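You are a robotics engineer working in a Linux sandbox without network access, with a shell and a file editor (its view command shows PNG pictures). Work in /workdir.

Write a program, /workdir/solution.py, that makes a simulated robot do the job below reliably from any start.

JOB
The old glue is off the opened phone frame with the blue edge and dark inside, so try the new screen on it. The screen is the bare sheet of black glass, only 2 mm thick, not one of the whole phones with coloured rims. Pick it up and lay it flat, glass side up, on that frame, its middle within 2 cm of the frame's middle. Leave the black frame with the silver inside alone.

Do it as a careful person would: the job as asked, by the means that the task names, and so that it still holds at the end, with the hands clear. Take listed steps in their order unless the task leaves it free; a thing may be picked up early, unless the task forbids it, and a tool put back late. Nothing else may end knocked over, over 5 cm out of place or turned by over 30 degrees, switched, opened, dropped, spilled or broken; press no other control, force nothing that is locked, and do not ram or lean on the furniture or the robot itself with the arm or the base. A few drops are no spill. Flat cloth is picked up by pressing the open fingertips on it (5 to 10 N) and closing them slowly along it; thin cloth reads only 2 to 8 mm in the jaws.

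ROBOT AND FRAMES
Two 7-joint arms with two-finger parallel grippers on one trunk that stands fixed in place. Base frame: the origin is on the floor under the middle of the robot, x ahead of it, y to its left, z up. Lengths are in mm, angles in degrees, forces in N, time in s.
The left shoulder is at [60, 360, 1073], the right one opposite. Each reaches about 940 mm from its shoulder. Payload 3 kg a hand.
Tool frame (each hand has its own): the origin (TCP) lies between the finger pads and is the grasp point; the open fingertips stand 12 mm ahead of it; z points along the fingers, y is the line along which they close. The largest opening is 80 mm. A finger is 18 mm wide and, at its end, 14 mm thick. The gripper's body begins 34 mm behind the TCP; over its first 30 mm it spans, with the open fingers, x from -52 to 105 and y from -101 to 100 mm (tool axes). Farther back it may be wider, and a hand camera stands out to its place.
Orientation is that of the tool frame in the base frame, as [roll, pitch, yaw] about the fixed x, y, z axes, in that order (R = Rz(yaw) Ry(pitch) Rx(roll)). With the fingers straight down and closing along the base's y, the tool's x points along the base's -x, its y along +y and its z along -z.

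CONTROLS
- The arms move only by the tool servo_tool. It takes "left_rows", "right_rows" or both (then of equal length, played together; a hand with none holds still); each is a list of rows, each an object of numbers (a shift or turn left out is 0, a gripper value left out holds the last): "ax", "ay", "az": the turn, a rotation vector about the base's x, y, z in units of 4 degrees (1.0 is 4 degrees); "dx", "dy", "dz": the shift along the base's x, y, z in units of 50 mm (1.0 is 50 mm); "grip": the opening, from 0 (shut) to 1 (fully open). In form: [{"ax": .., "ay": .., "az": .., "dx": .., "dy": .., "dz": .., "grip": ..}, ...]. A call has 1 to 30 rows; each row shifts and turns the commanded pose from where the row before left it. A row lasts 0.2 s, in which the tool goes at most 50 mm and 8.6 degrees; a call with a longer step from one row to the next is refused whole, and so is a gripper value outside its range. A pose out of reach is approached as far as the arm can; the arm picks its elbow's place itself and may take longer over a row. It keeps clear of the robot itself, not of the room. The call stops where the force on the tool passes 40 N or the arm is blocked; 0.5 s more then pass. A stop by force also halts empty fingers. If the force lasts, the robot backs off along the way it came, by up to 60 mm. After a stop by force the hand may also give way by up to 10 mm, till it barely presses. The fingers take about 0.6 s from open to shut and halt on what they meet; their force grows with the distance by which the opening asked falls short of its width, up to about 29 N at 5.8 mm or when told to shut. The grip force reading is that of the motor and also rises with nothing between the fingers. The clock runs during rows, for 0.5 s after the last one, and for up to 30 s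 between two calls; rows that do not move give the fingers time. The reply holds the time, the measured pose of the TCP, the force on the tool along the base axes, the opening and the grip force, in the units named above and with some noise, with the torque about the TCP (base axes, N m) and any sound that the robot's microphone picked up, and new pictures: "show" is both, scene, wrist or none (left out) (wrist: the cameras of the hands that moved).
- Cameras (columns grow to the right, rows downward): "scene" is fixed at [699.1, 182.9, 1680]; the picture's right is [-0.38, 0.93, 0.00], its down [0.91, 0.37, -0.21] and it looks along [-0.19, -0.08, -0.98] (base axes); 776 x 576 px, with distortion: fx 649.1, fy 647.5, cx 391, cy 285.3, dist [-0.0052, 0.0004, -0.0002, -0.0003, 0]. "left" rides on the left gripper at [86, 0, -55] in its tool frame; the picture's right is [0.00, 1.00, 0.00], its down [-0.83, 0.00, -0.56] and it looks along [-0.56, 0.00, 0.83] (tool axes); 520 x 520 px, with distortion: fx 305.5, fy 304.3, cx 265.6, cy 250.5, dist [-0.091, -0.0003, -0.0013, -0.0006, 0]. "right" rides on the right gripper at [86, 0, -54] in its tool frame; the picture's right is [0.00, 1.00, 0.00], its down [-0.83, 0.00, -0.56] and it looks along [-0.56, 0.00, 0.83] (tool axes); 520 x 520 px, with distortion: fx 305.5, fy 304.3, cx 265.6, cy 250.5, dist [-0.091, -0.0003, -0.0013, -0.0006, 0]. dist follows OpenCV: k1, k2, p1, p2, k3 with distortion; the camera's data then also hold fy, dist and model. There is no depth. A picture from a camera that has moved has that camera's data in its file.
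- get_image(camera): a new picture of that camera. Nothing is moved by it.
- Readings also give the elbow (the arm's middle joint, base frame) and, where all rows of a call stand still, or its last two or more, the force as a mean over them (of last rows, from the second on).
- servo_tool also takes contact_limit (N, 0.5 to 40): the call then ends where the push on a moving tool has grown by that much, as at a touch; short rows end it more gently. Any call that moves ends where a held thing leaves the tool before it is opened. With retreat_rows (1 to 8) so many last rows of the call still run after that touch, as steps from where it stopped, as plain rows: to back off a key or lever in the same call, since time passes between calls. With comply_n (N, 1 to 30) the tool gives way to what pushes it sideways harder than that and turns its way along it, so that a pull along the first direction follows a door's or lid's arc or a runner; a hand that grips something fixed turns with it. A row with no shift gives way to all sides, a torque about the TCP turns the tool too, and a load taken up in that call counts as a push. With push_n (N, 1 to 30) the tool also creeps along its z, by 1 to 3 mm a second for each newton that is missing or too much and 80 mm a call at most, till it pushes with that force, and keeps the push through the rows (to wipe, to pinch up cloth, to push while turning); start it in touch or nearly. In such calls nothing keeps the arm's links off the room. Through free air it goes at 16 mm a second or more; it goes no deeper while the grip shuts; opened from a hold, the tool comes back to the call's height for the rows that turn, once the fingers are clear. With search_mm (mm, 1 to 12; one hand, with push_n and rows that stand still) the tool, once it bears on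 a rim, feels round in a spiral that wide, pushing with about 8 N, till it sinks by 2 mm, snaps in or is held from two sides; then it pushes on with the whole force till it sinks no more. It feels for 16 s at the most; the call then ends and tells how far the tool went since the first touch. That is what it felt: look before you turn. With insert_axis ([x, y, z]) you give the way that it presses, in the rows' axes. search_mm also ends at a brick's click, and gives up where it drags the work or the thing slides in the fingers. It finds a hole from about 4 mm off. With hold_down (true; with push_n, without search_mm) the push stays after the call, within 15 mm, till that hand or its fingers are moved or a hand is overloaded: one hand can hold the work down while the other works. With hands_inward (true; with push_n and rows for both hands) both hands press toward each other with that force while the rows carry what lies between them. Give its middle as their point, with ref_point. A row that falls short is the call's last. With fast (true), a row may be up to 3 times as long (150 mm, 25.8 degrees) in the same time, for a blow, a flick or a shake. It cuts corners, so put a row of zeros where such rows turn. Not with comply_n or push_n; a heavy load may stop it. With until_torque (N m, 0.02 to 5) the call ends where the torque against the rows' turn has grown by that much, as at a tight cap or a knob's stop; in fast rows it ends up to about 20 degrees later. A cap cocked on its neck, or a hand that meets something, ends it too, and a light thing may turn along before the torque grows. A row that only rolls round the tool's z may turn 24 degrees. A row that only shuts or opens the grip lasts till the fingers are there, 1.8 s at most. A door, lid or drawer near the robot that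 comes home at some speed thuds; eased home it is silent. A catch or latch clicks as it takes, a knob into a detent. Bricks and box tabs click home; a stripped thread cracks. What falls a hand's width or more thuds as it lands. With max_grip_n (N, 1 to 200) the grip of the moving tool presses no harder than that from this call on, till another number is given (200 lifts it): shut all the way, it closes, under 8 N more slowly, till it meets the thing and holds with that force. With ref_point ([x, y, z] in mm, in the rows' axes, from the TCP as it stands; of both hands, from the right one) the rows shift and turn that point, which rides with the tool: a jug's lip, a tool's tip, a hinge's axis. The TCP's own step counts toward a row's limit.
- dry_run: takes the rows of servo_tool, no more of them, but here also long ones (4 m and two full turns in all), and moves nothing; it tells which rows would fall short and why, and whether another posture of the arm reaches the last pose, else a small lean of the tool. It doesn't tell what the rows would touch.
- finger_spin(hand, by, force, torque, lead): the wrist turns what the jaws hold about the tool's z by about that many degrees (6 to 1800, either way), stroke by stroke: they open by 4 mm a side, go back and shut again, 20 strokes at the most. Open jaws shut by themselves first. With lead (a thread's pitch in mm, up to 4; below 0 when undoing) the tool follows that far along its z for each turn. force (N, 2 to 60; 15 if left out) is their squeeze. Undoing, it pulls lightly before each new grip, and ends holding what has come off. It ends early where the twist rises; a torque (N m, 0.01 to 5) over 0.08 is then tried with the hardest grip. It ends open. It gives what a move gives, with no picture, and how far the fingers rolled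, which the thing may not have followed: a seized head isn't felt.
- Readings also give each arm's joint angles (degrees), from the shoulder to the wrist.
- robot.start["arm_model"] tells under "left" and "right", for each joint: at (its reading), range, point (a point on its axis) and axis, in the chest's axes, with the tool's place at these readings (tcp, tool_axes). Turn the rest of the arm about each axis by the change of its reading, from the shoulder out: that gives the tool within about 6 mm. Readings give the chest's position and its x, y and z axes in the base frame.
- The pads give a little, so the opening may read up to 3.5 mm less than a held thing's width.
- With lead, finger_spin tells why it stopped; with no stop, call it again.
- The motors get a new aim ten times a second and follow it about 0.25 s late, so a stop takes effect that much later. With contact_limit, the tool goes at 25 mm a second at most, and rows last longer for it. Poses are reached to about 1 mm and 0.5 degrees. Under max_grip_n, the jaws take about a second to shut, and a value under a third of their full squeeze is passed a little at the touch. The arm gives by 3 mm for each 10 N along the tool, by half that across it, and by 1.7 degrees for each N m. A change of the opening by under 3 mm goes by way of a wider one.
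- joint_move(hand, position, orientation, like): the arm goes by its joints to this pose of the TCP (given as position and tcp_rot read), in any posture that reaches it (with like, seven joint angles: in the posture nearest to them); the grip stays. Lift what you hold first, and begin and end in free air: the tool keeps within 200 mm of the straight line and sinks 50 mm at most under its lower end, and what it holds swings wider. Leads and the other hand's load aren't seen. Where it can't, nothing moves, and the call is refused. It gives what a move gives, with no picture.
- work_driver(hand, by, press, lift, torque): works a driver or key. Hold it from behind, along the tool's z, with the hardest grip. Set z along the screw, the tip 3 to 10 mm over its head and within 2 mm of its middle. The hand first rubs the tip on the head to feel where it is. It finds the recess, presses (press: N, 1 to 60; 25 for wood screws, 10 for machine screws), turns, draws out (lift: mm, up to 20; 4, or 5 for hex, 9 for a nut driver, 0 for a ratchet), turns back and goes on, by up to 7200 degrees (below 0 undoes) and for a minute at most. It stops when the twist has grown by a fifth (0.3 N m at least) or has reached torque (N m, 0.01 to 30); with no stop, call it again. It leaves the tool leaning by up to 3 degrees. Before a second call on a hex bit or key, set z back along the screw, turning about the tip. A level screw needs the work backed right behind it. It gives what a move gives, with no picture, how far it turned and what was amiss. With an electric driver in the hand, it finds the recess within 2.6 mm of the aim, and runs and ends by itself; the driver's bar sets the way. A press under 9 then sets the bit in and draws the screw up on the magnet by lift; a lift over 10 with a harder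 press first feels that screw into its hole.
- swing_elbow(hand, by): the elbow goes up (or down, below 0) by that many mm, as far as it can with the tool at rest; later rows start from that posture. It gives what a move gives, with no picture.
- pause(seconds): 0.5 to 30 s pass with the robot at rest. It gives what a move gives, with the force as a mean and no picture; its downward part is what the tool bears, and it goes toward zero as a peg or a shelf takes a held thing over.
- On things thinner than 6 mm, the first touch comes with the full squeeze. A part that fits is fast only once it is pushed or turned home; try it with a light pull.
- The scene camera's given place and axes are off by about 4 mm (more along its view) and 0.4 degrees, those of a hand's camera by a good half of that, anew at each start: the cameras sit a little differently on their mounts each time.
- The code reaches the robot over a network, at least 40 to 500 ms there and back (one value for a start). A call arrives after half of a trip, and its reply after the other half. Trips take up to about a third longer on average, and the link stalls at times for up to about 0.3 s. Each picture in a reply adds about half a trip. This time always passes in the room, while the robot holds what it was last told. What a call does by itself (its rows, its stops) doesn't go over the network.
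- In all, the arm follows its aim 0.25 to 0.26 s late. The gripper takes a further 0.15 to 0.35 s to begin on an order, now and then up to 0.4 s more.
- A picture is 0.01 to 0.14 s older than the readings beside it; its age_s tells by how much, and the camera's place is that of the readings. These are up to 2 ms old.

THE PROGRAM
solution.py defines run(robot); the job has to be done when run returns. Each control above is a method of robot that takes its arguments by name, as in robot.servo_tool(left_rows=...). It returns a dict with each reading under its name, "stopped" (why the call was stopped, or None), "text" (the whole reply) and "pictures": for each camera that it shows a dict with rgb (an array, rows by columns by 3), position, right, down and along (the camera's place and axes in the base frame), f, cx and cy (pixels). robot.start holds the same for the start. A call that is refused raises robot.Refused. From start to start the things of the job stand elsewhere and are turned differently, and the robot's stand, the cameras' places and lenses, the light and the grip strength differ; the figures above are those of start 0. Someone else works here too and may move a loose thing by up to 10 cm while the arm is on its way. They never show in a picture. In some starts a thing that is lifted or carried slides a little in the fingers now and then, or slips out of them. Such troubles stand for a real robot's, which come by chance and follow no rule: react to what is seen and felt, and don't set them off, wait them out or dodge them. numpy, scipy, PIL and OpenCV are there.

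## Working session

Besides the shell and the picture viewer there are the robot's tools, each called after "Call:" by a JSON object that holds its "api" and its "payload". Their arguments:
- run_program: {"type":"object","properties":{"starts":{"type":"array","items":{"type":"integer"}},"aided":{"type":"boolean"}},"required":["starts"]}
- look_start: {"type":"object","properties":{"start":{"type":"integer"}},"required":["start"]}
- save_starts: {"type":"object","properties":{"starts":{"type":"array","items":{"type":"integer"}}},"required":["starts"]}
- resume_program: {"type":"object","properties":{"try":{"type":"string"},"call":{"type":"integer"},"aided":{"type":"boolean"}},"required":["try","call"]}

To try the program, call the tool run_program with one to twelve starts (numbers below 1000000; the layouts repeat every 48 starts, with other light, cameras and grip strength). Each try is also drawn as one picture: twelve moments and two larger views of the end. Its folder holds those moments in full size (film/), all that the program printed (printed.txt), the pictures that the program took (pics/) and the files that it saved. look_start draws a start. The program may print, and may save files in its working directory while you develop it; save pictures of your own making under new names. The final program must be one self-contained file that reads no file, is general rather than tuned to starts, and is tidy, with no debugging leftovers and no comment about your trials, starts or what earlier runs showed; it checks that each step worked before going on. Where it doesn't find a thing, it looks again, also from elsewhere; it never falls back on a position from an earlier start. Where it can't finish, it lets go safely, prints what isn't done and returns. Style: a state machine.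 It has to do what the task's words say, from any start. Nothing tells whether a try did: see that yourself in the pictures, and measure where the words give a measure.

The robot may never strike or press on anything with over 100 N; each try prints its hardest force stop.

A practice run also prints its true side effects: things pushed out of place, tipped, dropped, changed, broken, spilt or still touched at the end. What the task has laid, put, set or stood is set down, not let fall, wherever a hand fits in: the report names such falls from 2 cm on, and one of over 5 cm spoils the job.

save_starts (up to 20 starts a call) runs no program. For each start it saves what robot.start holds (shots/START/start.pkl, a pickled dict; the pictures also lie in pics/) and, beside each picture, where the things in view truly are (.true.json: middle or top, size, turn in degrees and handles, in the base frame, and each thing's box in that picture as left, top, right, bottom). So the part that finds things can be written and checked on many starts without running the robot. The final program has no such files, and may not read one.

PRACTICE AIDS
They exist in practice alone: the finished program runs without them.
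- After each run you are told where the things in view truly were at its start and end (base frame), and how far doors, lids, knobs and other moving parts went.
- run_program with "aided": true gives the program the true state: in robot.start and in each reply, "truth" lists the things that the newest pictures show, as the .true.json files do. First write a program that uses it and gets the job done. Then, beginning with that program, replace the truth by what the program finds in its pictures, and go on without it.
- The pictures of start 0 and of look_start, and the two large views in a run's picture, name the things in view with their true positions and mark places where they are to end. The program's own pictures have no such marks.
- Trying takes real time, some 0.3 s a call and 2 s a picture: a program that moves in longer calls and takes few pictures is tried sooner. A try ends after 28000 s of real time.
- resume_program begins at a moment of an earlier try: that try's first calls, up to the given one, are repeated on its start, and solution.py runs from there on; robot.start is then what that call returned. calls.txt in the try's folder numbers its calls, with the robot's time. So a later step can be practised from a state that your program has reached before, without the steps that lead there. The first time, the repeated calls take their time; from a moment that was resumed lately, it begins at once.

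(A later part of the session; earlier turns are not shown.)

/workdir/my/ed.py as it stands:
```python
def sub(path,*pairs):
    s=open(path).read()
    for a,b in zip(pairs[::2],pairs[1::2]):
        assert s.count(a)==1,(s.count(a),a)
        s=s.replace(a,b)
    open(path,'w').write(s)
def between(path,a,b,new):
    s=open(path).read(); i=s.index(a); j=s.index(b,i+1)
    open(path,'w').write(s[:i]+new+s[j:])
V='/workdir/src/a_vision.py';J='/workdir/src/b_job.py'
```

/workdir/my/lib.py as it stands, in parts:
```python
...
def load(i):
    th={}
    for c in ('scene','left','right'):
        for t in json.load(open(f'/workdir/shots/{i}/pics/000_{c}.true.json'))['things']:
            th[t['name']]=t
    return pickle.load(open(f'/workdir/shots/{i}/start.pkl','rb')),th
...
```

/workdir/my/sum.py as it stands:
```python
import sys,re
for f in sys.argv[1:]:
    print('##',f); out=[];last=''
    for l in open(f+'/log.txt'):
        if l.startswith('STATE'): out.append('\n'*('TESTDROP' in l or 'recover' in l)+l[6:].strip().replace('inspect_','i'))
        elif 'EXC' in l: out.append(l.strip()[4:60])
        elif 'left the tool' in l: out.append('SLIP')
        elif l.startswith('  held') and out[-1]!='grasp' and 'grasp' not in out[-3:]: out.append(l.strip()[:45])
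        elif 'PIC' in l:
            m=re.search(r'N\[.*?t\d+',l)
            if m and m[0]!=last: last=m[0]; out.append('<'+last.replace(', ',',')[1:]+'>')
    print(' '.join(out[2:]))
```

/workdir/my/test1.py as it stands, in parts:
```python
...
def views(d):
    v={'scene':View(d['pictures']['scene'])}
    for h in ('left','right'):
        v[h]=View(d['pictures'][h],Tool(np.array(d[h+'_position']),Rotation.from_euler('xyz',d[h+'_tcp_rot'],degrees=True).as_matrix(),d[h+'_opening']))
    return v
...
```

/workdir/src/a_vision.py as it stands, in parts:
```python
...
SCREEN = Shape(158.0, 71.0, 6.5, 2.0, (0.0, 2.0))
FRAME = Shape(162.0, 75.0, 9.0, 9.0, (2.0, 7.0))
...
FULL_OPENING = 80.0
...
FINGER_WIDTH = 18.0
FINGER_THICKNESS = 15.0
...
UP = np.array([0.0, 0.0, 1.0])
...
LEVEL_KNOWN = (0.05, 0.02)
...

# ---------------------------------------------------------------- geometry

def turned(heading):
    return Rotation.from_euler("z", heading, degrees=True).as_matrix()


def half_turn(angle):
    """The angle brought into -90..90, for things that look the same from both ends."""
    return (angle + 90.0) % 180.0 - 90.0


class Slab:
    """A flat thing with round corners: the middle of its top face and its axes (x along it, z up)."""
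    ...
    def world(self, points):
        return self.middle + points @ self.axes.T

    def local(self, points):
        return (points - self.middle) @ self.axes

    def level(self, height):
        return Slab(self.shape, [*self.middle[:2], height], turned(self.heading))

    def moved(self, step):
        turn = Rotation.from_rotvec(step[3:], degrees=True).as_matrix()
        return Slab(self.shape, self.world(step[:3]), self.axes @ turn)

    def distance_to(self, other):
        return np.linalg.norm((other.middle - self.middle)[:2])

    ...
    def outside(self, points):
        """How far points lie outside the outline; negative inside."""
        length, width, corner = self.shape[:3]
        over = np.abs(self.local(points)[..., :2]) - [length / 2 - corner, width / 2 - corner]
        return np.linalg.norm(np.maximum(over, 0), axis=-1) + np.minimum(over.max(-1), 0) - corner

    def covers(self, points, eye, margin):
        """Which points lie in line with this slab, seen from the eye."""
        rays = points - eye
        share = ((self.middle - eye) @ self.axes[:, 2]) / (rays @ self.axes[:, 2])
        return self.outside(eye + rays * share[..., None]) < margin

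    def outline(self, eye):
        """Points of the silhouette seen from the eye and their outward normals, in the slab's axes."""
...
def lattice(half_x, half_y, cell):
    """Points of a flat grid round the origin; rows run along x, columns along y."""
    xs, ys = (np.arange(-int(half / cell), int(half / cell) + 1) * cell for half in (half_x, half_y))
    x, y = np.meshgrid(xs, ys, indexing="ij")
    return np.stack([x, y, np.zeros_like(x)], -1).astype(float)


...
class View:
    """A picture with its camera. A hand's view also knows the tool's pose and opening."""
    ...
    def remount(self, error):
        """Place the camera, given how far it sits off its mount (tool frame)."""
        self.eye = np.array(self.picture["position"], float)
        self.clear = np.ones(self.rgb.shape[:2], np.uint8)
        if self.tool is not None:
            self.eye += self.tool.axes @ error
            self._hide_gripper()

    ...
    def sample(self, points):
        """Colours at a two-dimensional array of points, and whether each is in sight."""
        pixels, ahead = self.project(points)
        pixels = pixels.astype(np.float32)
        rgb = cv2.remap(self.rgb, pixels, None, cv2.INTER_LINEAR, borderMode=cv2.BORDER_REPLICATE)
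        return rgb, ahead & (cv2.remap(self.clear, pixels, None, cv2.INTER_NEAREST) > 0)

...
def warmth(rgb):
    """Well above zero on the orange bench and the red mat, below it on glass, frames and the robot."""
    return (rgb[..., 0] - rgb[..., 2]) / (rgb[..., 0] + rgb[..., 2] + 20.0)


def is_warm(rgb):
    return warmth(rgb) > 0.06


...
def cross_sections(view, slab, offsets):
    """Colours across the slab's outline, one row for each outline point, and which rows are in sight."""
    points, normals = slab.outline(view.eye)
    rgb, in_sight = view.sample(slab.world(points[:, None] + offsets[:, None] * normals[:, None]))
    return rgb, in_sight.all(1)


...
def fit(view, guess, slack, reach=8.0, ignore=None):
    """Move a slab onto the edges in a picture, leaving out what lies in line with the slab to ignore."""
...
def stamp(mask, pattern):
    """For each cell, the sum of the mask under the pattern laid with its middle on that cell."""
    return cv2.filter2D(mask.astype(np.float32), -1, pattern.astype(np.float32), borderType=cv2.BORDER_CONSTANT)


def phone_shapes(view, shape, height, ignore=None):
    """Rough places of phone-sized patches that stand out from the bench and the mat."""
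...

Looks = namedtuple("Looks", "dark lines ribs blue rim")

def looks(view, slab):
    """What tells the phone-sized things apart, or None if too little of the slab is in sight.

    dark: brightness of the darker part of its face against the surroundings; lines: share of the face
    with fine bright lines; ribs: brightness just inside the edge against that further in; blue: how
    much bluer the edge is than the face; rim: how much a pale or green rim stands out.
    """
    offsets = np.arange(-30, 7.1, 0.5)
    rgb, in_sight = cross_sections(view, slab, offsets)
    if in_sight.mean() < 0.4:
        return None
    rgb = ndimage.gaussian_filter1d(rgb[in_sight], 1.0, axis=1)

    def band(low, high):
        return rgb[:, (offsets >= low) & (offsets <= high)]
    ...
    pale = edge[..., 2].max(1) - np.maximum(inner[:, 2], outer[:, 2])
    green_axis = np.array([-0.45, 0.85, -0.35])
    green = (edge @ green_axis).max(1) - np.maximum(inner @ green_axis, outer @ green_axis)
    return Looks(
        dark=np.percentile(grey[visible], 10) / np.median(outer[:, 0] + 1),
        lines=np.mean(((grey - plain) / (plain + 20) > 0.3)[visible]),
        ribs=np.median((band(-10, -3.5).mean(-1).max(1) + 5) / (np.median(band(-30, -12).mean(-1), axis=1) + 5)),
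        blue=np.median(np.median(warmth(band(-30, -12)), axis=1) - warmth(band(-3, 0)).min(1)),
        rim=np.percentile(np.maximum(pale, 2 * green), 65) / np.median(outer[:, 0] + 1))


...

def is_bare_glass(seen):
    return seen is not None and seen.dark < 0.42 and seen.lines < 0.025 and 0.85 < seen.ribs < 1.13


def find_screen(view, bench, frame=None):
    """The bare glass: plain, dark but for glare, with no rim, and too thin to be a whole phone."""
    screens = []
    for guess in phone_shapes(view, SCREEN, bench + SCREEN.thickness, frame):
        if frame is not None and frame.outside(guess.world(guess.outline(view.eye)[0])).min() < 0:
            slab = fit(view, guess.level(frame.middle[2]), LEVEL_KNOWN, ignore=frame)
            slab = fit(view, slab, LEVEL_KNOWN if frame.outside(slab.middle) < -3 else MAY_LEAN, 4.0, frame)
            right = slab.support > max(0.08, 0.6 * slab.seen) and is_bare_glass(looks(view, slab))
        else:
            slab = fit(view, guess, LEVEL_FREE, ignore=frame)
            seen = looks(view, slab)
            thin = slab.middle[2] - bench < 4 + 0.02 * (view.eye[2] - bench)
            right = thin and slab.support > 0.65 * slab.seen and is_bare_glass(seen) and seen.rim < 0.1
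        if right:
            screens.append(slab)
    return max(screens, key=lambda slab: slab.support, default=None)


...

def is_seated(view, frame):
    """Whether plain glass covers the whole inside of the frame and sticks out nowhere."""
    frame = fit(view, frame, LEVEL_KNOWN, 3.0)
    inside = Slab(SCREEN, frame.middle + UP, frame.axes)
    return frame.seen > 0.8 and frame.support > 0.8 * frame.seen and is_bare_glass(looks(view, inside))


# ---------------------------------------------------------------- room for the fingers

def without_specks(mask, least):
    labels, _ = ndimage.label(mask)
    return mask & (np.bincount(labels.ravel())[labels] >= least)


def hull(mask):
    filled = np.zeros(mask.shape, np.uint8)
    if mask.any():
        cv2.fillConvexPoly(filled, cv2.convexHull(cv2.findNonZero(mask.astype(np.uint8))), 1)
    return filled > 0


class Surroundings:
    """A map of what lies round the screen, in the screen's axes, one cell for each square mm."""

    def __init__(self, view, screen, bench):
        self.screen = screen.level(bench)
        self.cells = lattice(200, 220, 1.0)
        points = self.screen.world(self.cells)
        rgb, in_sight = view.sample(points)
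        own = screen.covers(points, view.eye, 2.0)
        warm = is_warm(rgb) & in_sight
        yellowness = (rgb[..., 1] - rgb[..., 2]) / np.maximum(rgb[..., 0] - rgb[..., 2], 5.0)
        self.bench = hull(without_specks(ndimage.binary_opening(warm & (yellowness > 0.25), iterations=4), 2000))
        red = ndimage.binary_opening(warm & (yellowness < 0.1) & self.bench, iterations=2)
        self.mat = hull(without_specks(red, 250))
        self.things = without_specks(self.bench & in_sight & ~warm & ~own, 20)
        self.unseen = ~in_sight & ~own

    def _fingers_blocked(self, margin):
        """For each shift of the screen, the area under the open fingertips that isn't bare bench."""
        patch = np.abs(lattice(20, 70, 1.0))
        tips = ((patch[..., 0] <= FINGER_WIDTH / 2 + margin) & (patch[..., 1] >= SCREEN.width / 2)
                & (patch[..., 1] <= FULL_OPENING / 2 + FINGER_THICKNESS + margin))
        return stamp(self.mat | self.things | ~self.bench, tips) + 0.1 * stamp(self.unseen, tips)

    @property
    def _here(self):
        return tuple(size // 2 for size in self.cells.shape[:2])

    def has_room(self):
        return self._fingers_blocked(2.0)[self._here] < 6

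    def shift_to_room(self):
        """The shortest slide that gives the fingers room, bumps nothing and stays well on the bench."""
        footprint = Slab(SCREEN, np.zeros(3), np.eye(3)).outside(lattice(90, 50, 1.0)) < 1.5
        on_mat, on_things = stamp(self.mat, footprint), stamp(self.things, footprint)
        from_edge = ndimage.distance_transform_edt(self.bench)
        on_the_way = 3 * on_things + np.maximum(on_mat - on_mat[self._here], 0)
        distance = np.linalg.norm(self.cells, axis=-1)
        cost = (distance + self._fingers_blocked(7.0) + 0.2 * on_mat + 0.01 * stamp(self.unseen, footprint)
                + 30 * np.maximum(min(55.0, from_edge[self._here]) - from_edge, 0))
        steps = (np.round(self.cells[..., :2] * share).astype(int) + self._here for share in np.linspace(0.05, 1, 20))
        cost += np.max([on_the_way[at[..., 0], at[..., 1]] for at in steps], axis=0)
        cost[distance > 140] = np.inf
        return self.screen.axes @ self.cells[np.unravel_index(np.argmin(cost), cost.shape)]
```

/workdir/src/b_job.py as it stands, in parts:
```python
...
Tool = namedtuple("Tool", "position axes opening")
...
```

Call:
{"api": "run_program", "payload": {"starts": [6,14,27,33], "aided": true}}

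```text
start 6: the program ran to its end; ended at 220 s after 135 calls; force stops 0; side effects: none; picture: runs/010_start6/film.png
truly, at the start (base frame, mm): new phone screen middle [607.0, 127.0, 781.0], turned -45.0 degrees; blue phone frame screen seat top [727.0, 48.0, 789.0], turned -78.0 degrees; cleaning toothbrush middle [573.0, 315.0, 786.0], turned -11.0 degrees; vibration motor middle [602.0, 353.0, 782.0], turned -45.0 degrees; SIM card middle [623.0, 345.0, 781.0], turned -45.0 degrees; charging board middle [613.0, 378.0, 782.0], turned -45.0 degrees; stretched orange rubber band middle [662.0, 369.0, 788.0]; pink rubber band middle [592.0, 409.0, 785.0]; pink rubber band middle [590.0, 414.0, 783.0]; phone back cover middle [619.0, 401.0, 781.0], turned -20.0 degrees; dirty cleaning rag middle [562.0, 411.0, 782.0], its own corners [[508.0, 481.0, 780.0], [545.0, 327.0, 780.0], [578.0, 334.0, 783.0], [539.0, 486.0, 781.0]], 71% lying open; rubber-banded phone middle [677.0, 376.0, 787.0], turned -156.0 degrees; stretched green rubber band middle [672.0, 387.0, 788.0]; stretched green rubber band middle [695.0, 336.0, 787.0]; silver precision screwdriver middle [477.0, 352.0, 786.0], turned -103.0 degrees; stretched pink rubber band middle [692.0, 382.0, 787.0]
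truly, at the end (base frame, mm): new phone screen middle [724.0, 50.0, 791.0], turned -78.0 degrees; blue phone frame screen seat top [727.0, 48.0, 789.0], turned -78.0 degrees; yellow rubber band middle [727.0, 306.0, 786.0]; stretched green rubber band middle [695.0, 336.0, 787.0]; stretched pink rubber band middle [692.0, 382.0, 787.0]; yellow rubber band middle [719.0, 299.0, 784.0]; rubber-banded phone middle [677.0, 376.0, 787.0], turned -156.0 degrees; pink rubber band middle [732.0, 290.0, 781.0]; stretched green rubber band middle [672.0, 387.0, 788.0]; green rubber band middle [735.0, 278.0, 784.0]; stretched orange rubber band middle [662.0, 369.0, 788.0]; orange rubber band middle [728.0, 264.0, 782.0]; orange rubber band middle [755.0, 253.0, 781.0]; stretched pink rubber band middle [649.0, 437.0, 789.0]; boxed screen guard middle [723.0, 504.0, 795.0], turned 52.0 degrees; SIM card middle [623.0, 345.0, 781.0], turned -45.0 degrees
truly, parts that move: glue remover power button slides from 0 (shut) to 2 (open) mm: -0 at the start, -0 to -0 on the way, -0 at the end; glue remover speed button slides from 0 (shut) to 2 (open) mm: -0 at the start, -0 to -0 on the way, -0 at the end; glue remover rod turns from 0 (shut) to 360 (open) degrees: 0 at the start, 0 to 0 on the way, 0 at the end; tweezers spring leg turns from 0 (shut) to 3 (open) degrees: -0 at the start, -0 to -0 on the way, -0 at the end; grey screwdriver swivel top turns from 0 (shut) to 360 (open) degrees: -0 at the start, -0 to -0 on the way, -0 at the end; screen heater dial turns from 0 (shut) to 180 (open) degrees: 0 at the start, 0 to 0 on the way, 0 at the end; silver screwdriver swivel top turns from 0 (shut) to 360 (open) degrees: -0 at the start, -0 to -0 on the way, -0 at the end
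Not done: the screen is not laid on the frame, because the frame was not found.

start 14: the program ran to its end; ended at 162 s after 103 calls; force stops 0; side effects: none; picture: runs/010_start14/film.png
truly, at the start (base frame, mm): new phone screen middle [619.0, 143.0, 781.0], turned -45.0 degrees; blue phone frame screen seat top [727.0, 48.0, 789.0], turned -78.0 degrees; silver precision screwdriver middle [477.0, 352.0, 786.0], turned -103.0 degrees; cleaning toothbrush middle [573.0, 315.0, 786.0], turned -11.0 degrees; silver screwdriver swivel top middle [492.0, 418.0, 789.0], turned to -0.0 degrees (shut 0.0, open 360.0); screen glue tube middle [460.0, 412.0, 790.0], turned -93.0 degrees; grey precision screwdriver middle [482.0, 219.0, 787.0], turned 170.0 degrees; grey screwdriver swivel top middle [540.0, 208.0, 789.0], turned to -0.0 degrees (shut 0.0, open 360.0); vibration motor middle [602.0, 353.0, 782.0], turned -45.0 degrees; dirty cleaning rag middle [562.0, 411.0, 782.0], its own corners [[508.0, 481.0, 780.0], [545.0, 327.0, 780.0], [578.0, 334.0, 783.0], [539.0, 486.0, 781.0]], 71% lying open; pink rubber band middle [592.0, 409.0, 785.0]; charging board middle [613.0, 378.0, 782.0], turned -45.0 degrees; SIM card middle [623.0, 345.0, 781.0], turned -45.0 degrees; phone back cover middle [619.0, 401.0, 781.0], turned -20.0 degrees; stretched orange rubber band middle [662.0, 369.0, 788.0]; glue remover speed button middle [768.0, -42.0, 807.0], slid to -0.0 (shut 0.0, open 2.0)
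truly, at the end (base frame, mm): new phone screen middle [725.0, 51.0, 791.0], turned -77.0 degrees; blue phone frame screen seat top [727.0, 48.0, 789.0], turned -78.0 degrees; yellow rubber band middle [727.0, 306.0, 786.0]; stretched green rubber band middle [695.0, 336.0, 787.0]; stretched pink rubber band middle [692.0, 382.0, 787.0]; yellow rubber band middle [719.0, 299.0, 784.0]; rubber-banded phone middle [677.0, 376.0, 787.0], turned -156.0 degrees; pink rubber band middle [732.0, 290.0, 781.0]; green rubber band middle [735.0, 278.0, 784.0]; stretched green rubber band middle [672.0, 387.0, 788.0]; stretched orange rubber band middle [662.0, 369.0, 788.0]; orange rubber band middle [728.0, 264.0, 782.0]; orange rubber band middle [755.0, 253.0, 781.0]; stretched pink rubber band middle [649.0, 437.0, 789.0]; boxed screen guard middle [723.0, 504.0, 795.0], turned 52.0 degrees; SIM card middle [623.0, 345.0, 781.0], turned -45.0 degrees
truly, parts that move: silver screwdriver swivel top turns from 0 (shut) to 360 (open) degrees: -0 at the start, -0 to -0 on the way, -0 at the end; grey screwdriver swivel top turns from 0 (shut) to 360 (open) degrees: -0 at the start, -0 to -0 on the way, -0 at the end; glue remover speed button slides from 0 (shut) to 2 (open) mm: -0 at the start, -0 to -0 on the way, -0 at the end; glue remover power button slides from 0 (shut) to 2 (open) mm: -0 at the start, -0 to -0 on the way, -0 at the end; glue remover rod turns from 0 (shut) to 360 (open) degrees: 0 at the start, 0 to 0 on the way, 0 at the end; tweezers spring leg turns from 0 (shut) to 3 (open) degrees: -0 at the start, -0 to -0 on the way, -0 at the end
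Not done: the screen is not laid on the frame, because the frame was not found.

start 27: the program ran to its end; ended at 134 s after 88 calls; force stops 0; side effects: clip tipped; picture: runs/010_start27/film.png
truly, at the start (base frame, mm): new phone screen middle [623.0, 248.0, 781.0], turned -45.0 degrees; blue phone frame screen seat top [727.0, 119.0, 789.0], turned -78.0 degrees; silver precision screwdriver middle [477.0, 422.0, 786.0], turned -103.0 degrees; cleaning toothbrush middle [573.0, 386.0, 786.0], turned -11.0 degrees; silver screwdriver swivel top middle [493.0, 489.0, 789.0], turned to -0.0 degrees (shut 0.0, open 360.0); dirty cleaning rag middle [562.0, 482.0, 782.0], its own corners [[508.0, 552.0, 780.0], [545.0, 397.0, 780.0], [578.0, 404.0, 783.0], [539.0, 556.0, 781.0]], 71% lying open; pink rubber band middle [592.0, 480.0, 785.0]; screen glue tube middle [460.0, 483.0, 790.0], turned -93.0 degrees; charging board middle [613.0, 449.0, 782.0], turned -45.0 degrees; SIM card middle [623.0, 415.0, 781.0], turned -45.0 degrees; phone back cover middle [619.0, 472.0, 781.0], turned -20.0 degrees; stretched orange rubber band middle [662.0, 439.0, 788.0]; grey precision screwdriver middle [482.0, 289.0, 787.0], turned 170.0 degrees; grey screwdriver swivel top middle [540.0, 279.0, 789.0], turned to -0.0 degrees (shut 0.0, open 360.0); stretched pink rubber band middle [650.0, 508.0, 789.0]; stretched green rubber band middle [672.0, 458.0, 788.0]
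truly, at the end (base frame, mm): new phone screen middle [728.0, 121.0, 791.0], turned -77.0 degrees; blue phone frame screen seat top [727.0, 119.0, 789.0], turned -78.0 degrees; blue phone frame middle [727.0, 119.0, 786.0], turned -78.0 degrees; work mat middle [745.0, 120.0, 781.0], turned -45.0 degrees; glue remover power button middle [795.0, 59.0, 807.0], slid to -0.0 (shut 0.0, open 2.0); glue remover speed button middle [767.0, 28.0, 807.0], slid to -0.0 (shut 0.0, open 2.0); electric glue remover middle [773.0, 35.0, 794.0], turned 48.0 degrees; glue remover rod middle [842.0, 111.0, 794.0], turned to 0.0 degrees (shut 0.0, open 360.0); tweezers spring leg middle [807.0, 247.0, 785.0], turned to -0.0 degrees (shut 0.0, open 3.0); steel tweezers middle [806.0, 250.0, 781.0], turned -74.0 degrees; red rubber band middle [917.0, 106.0, 781.0]; peeled screen film middle [901.0, 34.0, 780.0], its own corners [[816.0, 14.0, 780.0], [856.0, -38.0, 780.0], [992.0, 52.0, 780.0], [944.0, 105.0, 781.0]], 100% lying open; orange rubber band middle [755.0, 324.0, 781.0]; orange rubber band middle [728.0, 334.0, 782.0]; green rubber band middle [735.0, 349.0, 784.0]; pink rubber band middle [732.0, 361.0, 781.0]
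truly, parts that move: silver screwdriver swivel top turns from 0 (shut) to 360 (open) degrees: -0 at the start, -0 to -0 on the way, -0 at the end; grey screwdriver swivel top turns from 0 (shut) to 360 (open) degrees: -0 at the start, -0 to -0 on the way, -0 at the end; glue remover power button slides from 0 (shut) to 2 (open) mm: -0 at the start, -0 to -0 on the way, -0 at the end; glue remover speed button slides from 0 (shut) to 2 (open) mm: -0 at the start, -0 to -0 on the way, -0 at the end; glue remover rod turns from 0 (shut) to 360 (open) degrees: 0 at the start, 0 to 0 on the way, 0 at the end; tweezers spring leg turns from 0 (shut) to 3 (open) degrees: -0 at the start, -0 to -0 on the way, -0 at the end
Done: the screen lies flat on the frame with the blue edge.

start 33: the program ran to its end; ended at 80 s after 47 calls; force stops 0; side effects: none; picture: runs/010_start33/film.png
truly, at the start (base frame, mm): new phone screen middle [631.0, 209.0, 781.0], turned -45.0 degrees; blue phone frame screen seat top [727.0, 119.0, 789.0], turned -78.0 degrees; silver screwdriver swivel top middle [492.0, 489.0, 789.0], turned to -0.0 degrees (shut 0.0, open 360.0); silver precision screwdriver middle [477.0, 423.0, 786.0], turned -103.0 degrees; screen glue tube middle [460.0, 483.0, 790.0], turned -93.0 degrees; flex tab middle [489.0, 448.0, 780.0], turned -45.0 degrees; dirty cleaning rag middle [562.0, 482.0, 782.0], its own corners [[508.0, 552.0, 780.0], [545.0, 397.0, 780.0], [578.0, 404.0, 783.0], [539.0, 557.0, 781.0]], 71% lying open; pink rubber band middle [592.0, 480.0, 785.0]; cleaning toothbrush middle [573.0, 386.0, 786.0], turned -11.0 degrees; vibration motor middle [602.0, 424.0, 782.0], turned -45.0 degrees; charging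 board middle [613.0, 449.0, 782.0], turned -45.0 degrees; phone back cover middle [619.0, 472.0, 781.0], turned -20.0 degrees; SIM card middle [623.0, 415.0, 781.0], turned -45.0 degrees; screen heater dial middle [391.0, 581.0, 810.0], turned to 0.0 degrees (shut 0.0, open 180.0); stretched pink rubber band middle [649.0, 508.0, 789.0]; stretched orange rubber band middle [662.0, 440.0, 788.0]
truly, at the end (base frame, mm): new phone screen middle [727.0, 121.0, 791.0], turned -77.0 degrees; blue phone frame screen seat top [727.0, 119.0, 789.0], turned -78.0 degrees; blue phone frame middle [727.0, 119.0, 786.0], turned -78.0 degrees; work mat middle [745.0, 120.0, 781.0], turned -45.0 degrees; glue remover power button middle [795.0, 59.0, 807.0], slid to -0.0 (shut 0.0, open 2.0); glue remover speed button middle [768.0, 28.0, 807.0], slid to -0.0 (shut 0.0, open 2.0); electric glue remover middle [773.0, 35.0, 794.0], turned 48.0 degrees; earth clip middle [735.0, 211.0, 783.0], turned -25.0 degrees; glue remover rod middle [842.0, 111.0, 794.0], turned to 0.0 degrees (shut 0.0, open 360.0); tweezers spring leg middle [807.0, 247.0, 785.0], turned to -0.0 degrees (shut 0.0, open 3.0); steel tweezers middle [806.0, 251.0, 781.0], turned -74.0 degrees; red rubber band middle [917.0, 106.0, 781.0]; peeled screen film middle [901.0, 34.0, 780.0], its own corners [[816.0, 14.0, 780.0], [856.0, -38.0, 780.0], [992.0, 52.0, 780.0], [944.0, 105.0, 781.0]], 100% lying open; orange rubber band middle [755.0, 324.0, 781.0]; orange rubber band middle [728.0, 335.0, 782.0]; green rubber band middle [735.0, 349.0, 784.0]
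truly, parts that move: silver screwdriver swivel top turns from 0 (shut) to 360 (open) degrees: -0 at the start, -0 to -0 on the way, -0 at the end; screen heater dial turns from 0 (shut) to 180 (open) degrees: 0 at the start, 0 to 0 on the way, 0 at the end; glue remover power button slides from 0 (shut) to 2 (open) mm: -0 at the start, -0 to -0 on the way, -0 at the end; glue remover speed button slides from 0 (shut) to 2 (open) mm: -0 at the start, -0 to -0 on the way, -0 at the end; glue remover rod turns from 0 (shut) to 360 (open) degrees: 0 at the start, 0 to 0 on the way, 0 at the end; tweezers spring leg turns from 0 (shut) to 3 (open) degrees: -0 at the start, -0 to -0 on the way, -0 at the end; grey screwdriver swivel top turns from 0 (shut) to 360 (open) degrees: -0 at the start, -0 to -0 on the way, -0 at the end
Done: the screen lies flat on the frame with the blue edge.
```

```bash
cd /workdir && python3 my/sum.py runs/010* | cut -c1-900; grep -n "STATE\|PIC" runs/010_start27/log.txt | cut -c1-150
```

```text
## runs/010_start14
iframe <[619,143,781] h45 t0> iscreen make_room iscreen <[615,150,781] h45 t0> grasp 
TESTDROP at 39 
recover iscreen <[697,73,791] h21 t0> iscreen nudge iscreen <[725,51,791] h13 t0> search choose_hand iframe search search search give_up
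## runs/010_start27
iframe <[623,248,781] h45 t0> iscreen grasp 
TESTDROP at 44 
recover iscreen <[701,153,791] h20 t10> iscreen make_room iscreen <[636,219,782] h21 t1> make_room iscreen <[628,233,782] h17 t1> grasp carry <[627,232,798] h17 t1> SLIP Trouble('the arm met something or lost its load') 
recover iscreen <[720,132,791] h12 t0> nudge iscreen <[728,121,791] h13 t0> finish
## runs/010_start33
iframe <[631,209,781] h45 t0> iscreen make_room <[601,215,781] h46 t0> iscreen iscreen grasp 
TESTDROP at 16 
recover iscreen <[715,128,791] h16 t0> nudge iscreen <[727,121,791] h13 t0> finish
## runs/010_start6
iframe <[607,127,781] h45 t0> iscreen make_room iscreen <[607,144,781] h45 t0> grasp 
TESTDROP at 45 
recover iscreen <[693,76,791] h22 t0> iscreen nudge iscreen <[724,50,791] h12 t0> iscreen search choose_hand iframe search search search give_up
2:STATE survey
13:STATE choose_hand
16:STATE inspect_frame
18:  PIC left  N[623, 248, 781] h45 t0 B[727, 119, 786] h12 t0
22:STATE inspect_screen
24:  PIC left  N[623, 248, 781] h45 t0 B[727, 119, 786] h12 t0
30:STATE grasp
32:  PIC left  N[623, 248, 781] h45 t0 E[735, 210, 783] h65 t0 B[727, 119, 786] h12 t0
35:  PIC left  N[623, 248, 781] h45 t0 B[727, 119, 786] h12 t0
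40:STATE TESTDROP at 44
45:STATE recover
51:STATE inspect_screen
55:  PIC left  N[701, 153, 791] h20 t10 B[727, 119, 786] h12 t0
62:STATE inspect_screen
64:  PIC left  N[701, 153, 791] h20 t10 B[727, 119, 786] h12 t0
71:STATE make_room
73:  PIC left  N[701, 153, 791] h20 t10 B[727, 119, 786] h12 t0 E[735, 210, 783] h65 t0
84:STATE inspect_screen
88:  PIC left  N[636, 219, 782] h21 t1 B[727, 119, 786] h12 t0
95:STATE make_room
97:  PIC left  N[636, 219, 782] h21 t1 E[734, 214, 783] h73 t180 B[727, 119, 786] h12 t0
108:STATE inspect_screen
112:  PIC left  N[628, 233, 782] h17 t1 B[726, 119, 786] h12 t0
119:STATE grasp
121:  PIC left  N[628, 233, 782] h17 t1 E[734, 214, 783] h73 t180 B[726, 119, 786] h12 t0
125:  PIC left  N[628, 233, 782] h17 t1 E[734, 214, 783] h73 t180 B[726, 119, 786] h12 t0
130:STATE carry
132:  PIC left  N[627, 232, 798] h17 t1 E[734, 214, 783] h73 t180 B[726, 119, 786] h12 t0
136:STATE recover
142:STATE inspect_screen
146:  PIC left  N[720, 132, 791] h12 t0 B[726, 119, 786] h12 t0
153:STATE nudge
164:STATE inspect_screen
168:  PIC left  N[728, 121, 791] h13 t0 B[727, 119, 786] h12 t0
170:STATE finish
```

```bash
cd /workdir && for s in 6 14; do echo == $s; awk '/STATE nudge/{f=1} f' runs/010_start$s/log.txt | awk '/STATE search/{exit} 1' | grep -v "^    #" | cut -c1-190; done
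```

```text
== 6
STATE nudge
  = bench 779.8032977511498 S [727.1, 48.0, 790.8] h11.9 t0.0 seen0.00 sup0.00 F [727.1, 48.0, 790.8] h11.9 t0.0 seen1.00 sup1.00 cam [-0.7, 0.8, 4.4] shift [0.0, 18.0]
STATE inspect_screen
  PIC left  N[724, 50, 791] h12 t0 B[727, 48, 786] h12 t0 E[735, 140, 783] h65 t0
    looks [766.0, 15.2, 795.8] h43.6 t2.8 seen0.72 sup0.47 dark 0.27 lines 0.00 ribs 1.01 blue 0.01 rim 0.04
    looks [1038.0, 107.9, 792.8] h-51.0 t0.0 seen1.00 sup0.44 dark 0.64 lines 0.00 ribs 1.00 blue -0.08 rim -0.00
    looks [1049.2, 150.7, 793.9] h-51.0 t0.0 seen1.00 sup0.47 dark 0.69 lines 0.00 ribs 1.00 blue -0.06 rim 0.00
  = bench 779.8032977511498 S [766.0, 15.2, 795.8] h43.6 t2.8 seen0.72 sup0.47 F [727.1, 48.0, 790.8] h11.9 t0.0 seen1.00 sup1.00 cam [-0.7, 0.8, 4.4] shift [0.0, 18.0]
STATE inspect_screen
  PIC left  N[724, 50, 791] h12 t0 B[727, 48, 786] h12 t0 E[735, 140, 783] h65 t0
    looks [913.0, 291.1, 778.9] h-62.7 t0.0 seen0.79 sup0.72 dark 0.37 lines 0.00 ribs 1.07 blue -0.20 rim 0.11
    looks [1071.9, 162.7, 783.6] h-50.8 t0.0 seen0.75 sup0.48 dark 0.65 lines 0.00 ribs 1.33 blue -0.07 rim 0.01
    looks [1037.9, 135.1, 783.3] h-50.5 t0.0 seen0.71 sup0.41 dark 0.58 lines 0.00 ribs 0.96 blue -0.02 rim 0.00
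  = bench 779.8032977511498 S None F [727.1, 48.0, 790.8] h11.9 t0.0 seen1.00 sup1.00 cam [-0.7, 0.8, 4.4] shift [0.0, 18.0]
== 14
STATE nudge
  = bench 779.7707903951324 S [726.8, 48.3, 790.8] h12.2 t0.0 seen0.00 sup0.00 F [726.8, 48.3, 790.8] h12.2 t0.0 seen1.00 sup1.00 cam [5.0, 2.2, -4.0] shift [-5.0, 8.0]
STATE inspect_screen
  PIC left  N[725, 51, 791] h13 t0 B[727, 48, 786] h12 t0
    looks [1019.5, 110.9, 800.4] h-51.0 t0.0 seen0.84 sup0.39 dark 0.73 lines 0.00 ribs 0.99 blue -0.07 rim -0.00
    looks [991.1, 122.2, 820.6] h-53.2 t0.0 seen0.69 sup0.59 dark 0.95 lines 0.00 ribs 1.00 blue -0.04 rim -0.01
    looks [667.3, -79.5, 792.6] h-44.8 t0.0 seen0.68 sup0.39 dark 0.29 lines 0.01 ribs 1.00 blue -0.00 rim 0.01
  = bench 779.7707903951324 S None F [726.8, 48.3, 790.8] h12.2 t0.0 seen1.00 sup1.00 cam [5.0, 2.2, -4.0] shift [-5.0, 8.0]
```

```bash
cd /workdir && cat > my/data.py <<'E'
import glob,re,pickle,os
exec(open('src/a_vision.py').read()+open('src/b_job.py').read())
def dataset(states=('inspect_screen',),pat='runs/*'):
    for f in sorted(glob.glob(pat)):
        if not os.path.exists(f+'/views.pkl'): continue
        V,err=pickle.load(open(f+'/views.pkl','rb')); i=0; st=None; B=None
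        for l in open(f+'/log.txt'):
            if l.startswith('STATE'): st=l.split()[1]
            if 'PIC left' in l or 'PIC right' in l:
                T={m[0]:(np.array(eval(m[1]),float),float(m[2]),float(m[3])) for m in re.findall(r'([NBE])(\[.*?\]) h(\S+) t(\d+)',l)}
                B=T.get('B',B)
                if st in states and 'N' in T and B is not None and i<len(V):
                    v=View(V[i][0],Tool(*V[i][1])); v.remount(err)
                    yield f[5:]+':%d'%i,v,T['N'],Slab(FRAME,[*B[0][:2],790.9],turned(B[1]))
                i+=1
E
cat > my/t2.py <<'E'
exec(open('my/data.py').read())
from PIL import Image
ims=[]
for n,v,N,F in dataset():
    d=np.linalg.norm(N[0][:2]-F.middle[:2])
    if d<50:
        f=fit(v,F,LEVEL_KNOWN,3.0); L=looks(v,Slab(SCREEN,F.middle+UP,F.axes))
        s=find_screen(v,779.9,F)
        rgb,ins=cross_sections(v,F,np.array([2.,3.,4,5,7.]))
        print(n,'d%.0f h%.0f'%(d,N[1]),'seat',is_seated(v,F),'%.2f %.2f'%(f.seen,f.support),np.round(L,2)[:3],'out',np.round(1-is_warm(rgb[ins]).mean(0),2),None if s is None else '%.1f %.2f %.2f'%(np.linalg.norm(s.middle[:2]-N[0][:2]),s.seen,s.support))
        if d>2.5: ims.append(np.clip(v.sample(F.world(lattice(125,85,.5)))[0]*1.5,0,255).astype(np.uint8))
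ims=ims[:10]+[ims[0]*0]*(10-len(ims))
Image.fromarray(np.vstack([np.hstack(ims[:5]),np.hstack(ims[5:])])).save('my/t2.png')
E
python3 my/t2.py
```

```text
006_start3:11 d4 h12 seat True 1.00 0.83 [0.33 0.   1.03] out [0.17 0.17 0.16 0.16 0.  ] 1.5 0.19 0.19
006_start4:20 d3 h12 seat True 1.00 0.83 [0.28 0.   1.02] out [0.18 0.16 0.   0.   0.  ] None
006_start9:12 d4 h12 seat True 1.00 0.80 [0.33 0.   1.04] out [0.17 0.16 0.16 0.16 0.  ] None
007_start12:25 d1 h12 seat True 1.00 1.00 [0.31 0.   1.02] out [0. 0. 0. 0. 0.] None
007_start17:28 d2 h12 seat True 1.00 0.97 [0.3  0.   1.02] out [0.01 0.   0.   0.   0.  ] None
007_start23:19 d1 h12 seat True 1.00 0.89 [0.29 0.   1.02] out [0. 0. 0. 0. 0.] None
007_start5:24 d1 h12 seat True 1.00 1.00 [0.32 0.   1.02] out [0. 0. 0. 0. 0.] None
010_start14:6 d39 h21 seat False 1.00 0.59 [0.28 0.08 1.37] out [0.41 0.41 0.41 0.41 0.41] 0.7 0.62 0.59
010_start14:7 d39 h21 seat False 1.00 0.59 [0.32 0.07 1.49] out [0.41 0.41 0.41 0.41 0.41] 0.7 0.62 0.60
010_start14:8 d4 h13 seat False 1.00 0.68 [0.29 0.   1.07] out [0.18 0.06 0.01 0.   0.  ] None
010_start27:4 d43 h20 seat False 1.00 0.62 [0.32 0.07 2.32] out [0.4  0.4  0.4  0.4  0.39] 2.5 0.62 0.51
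010_start27:5 d43 h20 seat False 1.00 0.60 [0.33 0.07 1.58] out [0.41 0.41 0.41 0.4  0.4 ] 1.1 0.63 0.53
010_start27:13 d14 h12 seat False 1.00 0.55 [0.29 0.01 1.47] out [0.34 0.33 0.33 0.33 0.32] 0.3 0.40 0.39
010_start27:14 d2 h13 seat False 1.00 0.78 [0.28 0.   1.02] out [0.02 0.   0.   0.   0.  ] None
010_start33:7 d15 h16 seat False 1.00 0.53 [0.3  0.02 1.31] out [0.47 0.47 0.47 0.46 0.3 ] 0.6 0.53 0.51
010_start33:8 d2 h13 seat True 1.00 0.84 [0.27 0.   1.02] out [0.02 0.   0.   0.   0.  ] None
010_start6:6 d44 h22 seat False 1.00 0.61 [0.28 0.07 1.33] out [0.4 0.4 0.4 0.4 0.4] 0.4 0.64 0.56
010_start6:7 d44 h22 seat False 1.00 0.60 [0.33 0.07 1.82] out [0.4 0.4 0.4 0.4 0.4] 0.7 0.64 0.59
010_start6:8 d4 h12 seat False 1.00 0.78 [0.28 0.   1.05] out [0.03 0.   0.   0.   0.  ] 54.8 0.72 0.47
010_start6:9 d4 h12 seat False 1.00 0.48 [0.29 0.   1.  ] out [0.12 0.06 0.   0.   0.  ] None
```

View /workdir/my/t2.png

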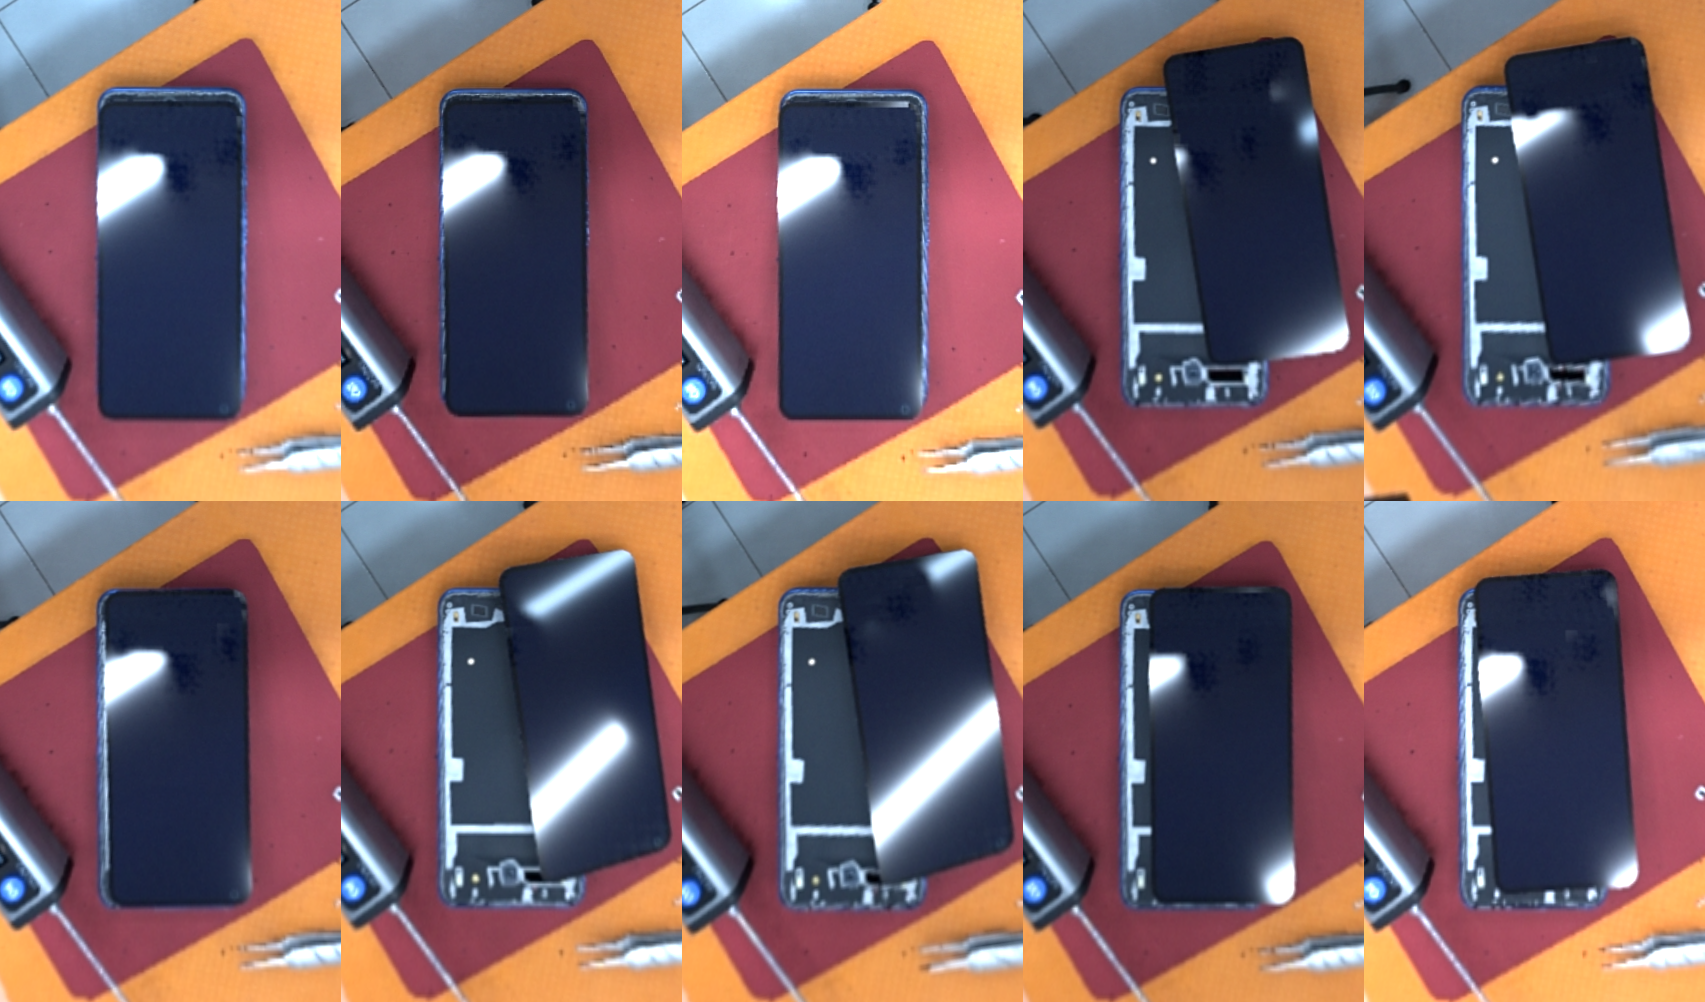

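```bash
cd /workdir && cat > my/e21.py <<'E'
import sys; sys.path.insert(0,'my')
from ed import *
sub(V,
'Looks = namedtuple("Looks", "dark lines ribs blue rim")','Looks = namedtuple("Looks", "dark lines ribs blue rim holes")',
'''how much a pale or green rim stands out.
''','''how much a pale or green rim stands out; holes: share
    of the face where bench or mat shows.
''',
'''65) / np.median(outer[:, 0] + 1))''','''65) / np.median(outer[:, 0] + 1),
        holes=np.mean(warmth(face[visible]) > 0.15))''',
'''    return seen is not None and seen.dark < 0.42 and seen.lines < 0.025 and 0.85 < seen.ribs < 1.13
''','''    return is_plain(seen) and 0.8 < seen.ribs < 1.13
''',
'''def is_bare_glass(seen):''','''def is_plain(seen):
    return seen is not None and seen.dark < 0.42 and seen.lines < 0.025 and seen.holes < 0.04


def is_bare_glass(seen):''',
'''    screens = []
    for guess in phone_shapes(view, SCREEN, bench + SCREEN.thickness, frame):
''','''    guesses = phone_shapes(view, SCREEN, bench + SCREEN.thickness, frame)
    if frame is not None:
        guesses += [Slab(SCREEN, frame.world(np.array([x, y, 0])), frame.axes) for x in (-9, 9) for y in (-9, 9)]
    screens = []
    for guess in guesses:
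''',
"slab.support > max(0.08, 0.6 * slab.seen)","slab.support > max(0.08, 0.68 * slab.seen)",
)
between(V,"def is_seated(view, frame):","# ------",'''def is_seated(view, frame):
    """Whether plain glass covers the inside of the frame and nowhere sticks out by more than a few mm."""
    rgb, in_sight = cross_sections(view, frame, np.array([-4.0, 6.0]))
    bare_inside, bare_outside = is_warm(rgb).T
    fitting = in_sight & bare_outside & ~bare_inside
    covered = is_plain(looks(view, Slab(SCREEN, frame.middle + UP, frame.axes)))
    return covered and in_sight.mean() > 0.8 and fitting.sum() > 0.92 * in_sight.sum()


''')
s=open(V).read(); i=s.index("class Surroundings:")
s=s[:i]+'''class Surroundings:
    """A map of what lies round the screen, in the screen's axes, one cell for each square mm.

    What the screen or the fingers hide is filled in from the earlier map, if there is one.
    """

    def __init__(self, view, screen, frame, bench, earlier=None):
        self.screen = screen.level(bench)
        self.cells = lattice(240, 240, 1.0)
        self.here = self._index(self.screen.middle)
        points = self.screen.world(self.cells)
        self.rgb, in_sight = view.sample(points)
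        own = screen.covers(points, view.eye, 2.5)
        self.known = in_sight & ~own
        on_frame = frame.covers(points, view.eye, 4.0) | (frame.outside(points) < 3)
        self.things = without_specks(self.known & ~is_warm(self.rgb) & ~on_frame, 12)
        if earlier is not None:
            there = earlier._index(points)
            filled = ~self.known & earlier.known[there]
            self.rgb[filled] = earlier.rgb[there][filled]
            self.things |= filled & earlier.things[there]
            self.known |= filled
        self.unseen = ~self.known & ~own

        red, green, blue = np.moveaxis(self.rgb, -1, 0)
        warm = is_warm(self.rgb) & self.known
        yellowness = (green - blue) / np.maximum(red - blue, 5.0)
        self.bench = hull(without_specks(ndimage.binary_opening(warm & (yellowness > 0.25), iterations=4), 2000))
        mat = ndimage.binary_opening(warm & (yellowness < 0.1) & self.bench, iterations=2)
        self.mat = hull(without_specks(mat, 250))
        self.frame = frame.outside(points) < 1
        self.from_edge = ndimage.distance_transform_edt(self.bench)
        self.things &= self.from_edge > 6

    def _index(self, points):
        size = np.array(self.cells.shape[:2])
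        cells = np.clip(np.round(self.screen.local(points)[..., :2]).astype(int) + size // 2, 0, size - 1)
        return cells[..., 0], cells[..., 1]

    def _fingers_blocked(self, margin):
        """For each shift of the screen, the area under the open fingertips that isn't bare bench."""
        patch = np.abs(lattice(20, 70, 1.0))
        tips = ((patch[..., 0] <= FINGER_WIDTH / 2 + margin) & (patch[..., 1] >= SCREEN.width / 2)
                & (patch[..., 1] <= FULL_OPENING / 2 + FINGER_THICKNESS + margin))
        return stamp(self.mat | self.frame | self.things | ~self.bench, tips) + 0.1 * stamp(self.unseen, tips)

    def _overhang(self):
        """For each shift of the screen, how much too near its middle comes to the edge of the bench."""
        return np.maximum(min(50.0, self.from_edge[self.here]) - self.from_edge, 0)

    def has_room(self):
        return self._fingers_blocked(2.0)[self.here] < 6

    def place_with_room(self):
        """The nearest place to slide the screen to where the fingers have room and it lies clear of things."""
        footprint = Slab(SCREEN, np.zeros(3), np.eye(3)).outside(lattice(90, 50, 1.0)) < 2
        on_mat, on_things = stamp(self.mat, footprint), stamp(self.things | self.frame, footprint)
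        distance = np.linalg.norm(self.cells, axis=-1)
        cost = (distance + self._fingers_blocked(7.0) + 30 * self._overhang() + 3 * on_things
                + 0.2 * on_mat + np.maximum(on_mat - on_mat[self.here], 0) + 0.01 * stamp(self.unseen, footprint))
        cost[distance > 140] = np.inf
        return self.screen.moved(np.r_[self.cells[np.unravel_index(np.argmin(cost), cost.shape)], 0, 0, 0])

    def waypoint(self, goal, sliding):
        """A pose on the way to the goal that keeps the screen off small things and, if it slides, off steps."""
        start = self.screen
        face = lattice(SCREEN.length / 2, SCREEN.width / 2, 3.5)
        nearness = np.maximum(12 - ndimage.distance_transform_edt(~self.things), 0) ** 2
        steps, overhang = self.mat.astype(int) + self.frame, self._overhang()
        first_steps = steps[self._index(start.world(face))].sum()

        def toll(pose):
            under = self._index(pose.world(face))
            climb = max(0, steps[under].sum() - first_steps) if sliding else 0
            return 0.3 * nearness[under].max() + 10 * overhang[self._index(pose.middle)] + 5 * climb

        def cost(via):
            return sum(a.distance_to(b) * (1 + 0.1 * np.mean([toll(a.toward(b, share)) for share in np.arange(1, 9) / 8]))
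                       for a, b in ((start, via), (via, goal)))

        aside = np.cross(UP, goal.middle - start.middle)
        return min((Slab(SCREEN, start.toward(goal, ahead).middle + bow * aside, start.toward(goal, turn).axes)
                    for ahead, turn in ((0.5, 0.5), (0.5, 1.0), (0.25, 0.25), (0.7, 1.0))
                    for bow in sorted(np.linspace(-0.4, 0.4, 17), key=abs)), key=cost)
'''
open(V,'w').write(s)
sub(V,'''    def distance_to(self, other):''','''    def toward(self, other, share):
        """The level pose at this share of the way to the other slab."""
        heading = self.heading + share * half_turn(other.heading - self.heading)
        return Slab(self.shape, self.middle + share * (other.middle - self.middle), turned(heading))

    def distance_to(self, other):''',
"# ---------------------------------------------------------------- room for the fingers","# ---------------------------------------------------------------- room for the fingers and the screen")
E
python3 my/e21.py && cat > my/t3.py <<'E'
exec(open('my/data.py').read())
import time
from PIL import Image
ims=[];prev={};seen=set()
for n,v,N,F in dataset(pat='runs/0[01][0567]*'):
    run=n.split(':')[0]
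    d=np.linalg.norm(N[0][:2]-F.middle[:2]); seat=is_seated(v,F)
    if seat:
        if d>4.5: print(n,'seated at',d)
        continue
    s=find_screen(v,779.9,F)
    if s is None: print(n,'NOT FOUND',N,d); continue
    e=np.linalg.norm(s.middle[:2]-N[0][:2])
    if e>2.5: print(n,'err %.1f'%e,N)
    if F.outside(s.middle)<-3: continue
    t=time.time(); A=prev[run]=Surroundings(v,s,F,779.9,prev.get(run))
    room=A.has_room(); g=F if room else A.place_with_room(); w=A.waypoint(g,not room); t=time.time()-t
    im=np.clip(A.rgb*1.4*A.known[...,None],0,255).astype(np.uint8); im[A.things]=(0,255,0)
    for p,c in ((w,(255,255,0)),(g,(0,255,255))):
        q=np.stack(A._index(p.world(p.outline(v.eye)[0]))[::-1],-1).astype(np.int32); cv2.polylines(im,[cv2.convexHull(q)],True,c,1)
    cv2.putText(im,n+' %s %.1fs'%(room,t),(45,60),0,.55,(255,255,255),1)
    key=(run,room,s.tilt>3)
    if key not in seen: seen.add(key); ims.append((-(s.tilt>3),len(ims),im[40:440,40:440]))
ims=[i[2] for i in sorted(ims,key=lambda a:a[:2])] if False else [i[2] for i in ims if i[0]]+[i[2] for i in ims if not i[0]][::-1]
Image.fromarray(np.vstack([np.hstack(ims[k*4:k*4+4]) for k in range(3)])).save('my/t3.png')
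E
sed -i 's/-(s.tilt>3),len/bool(s.tilt>3),len/' my/t3.py; time python3 my/t3.py
```

```text
007_start12:15 err 4.8 (array([656., 174., 787.]), 11.0, 8.0)
real	1m38.286s
user	1m34.298s
sys	0m3.776s
```

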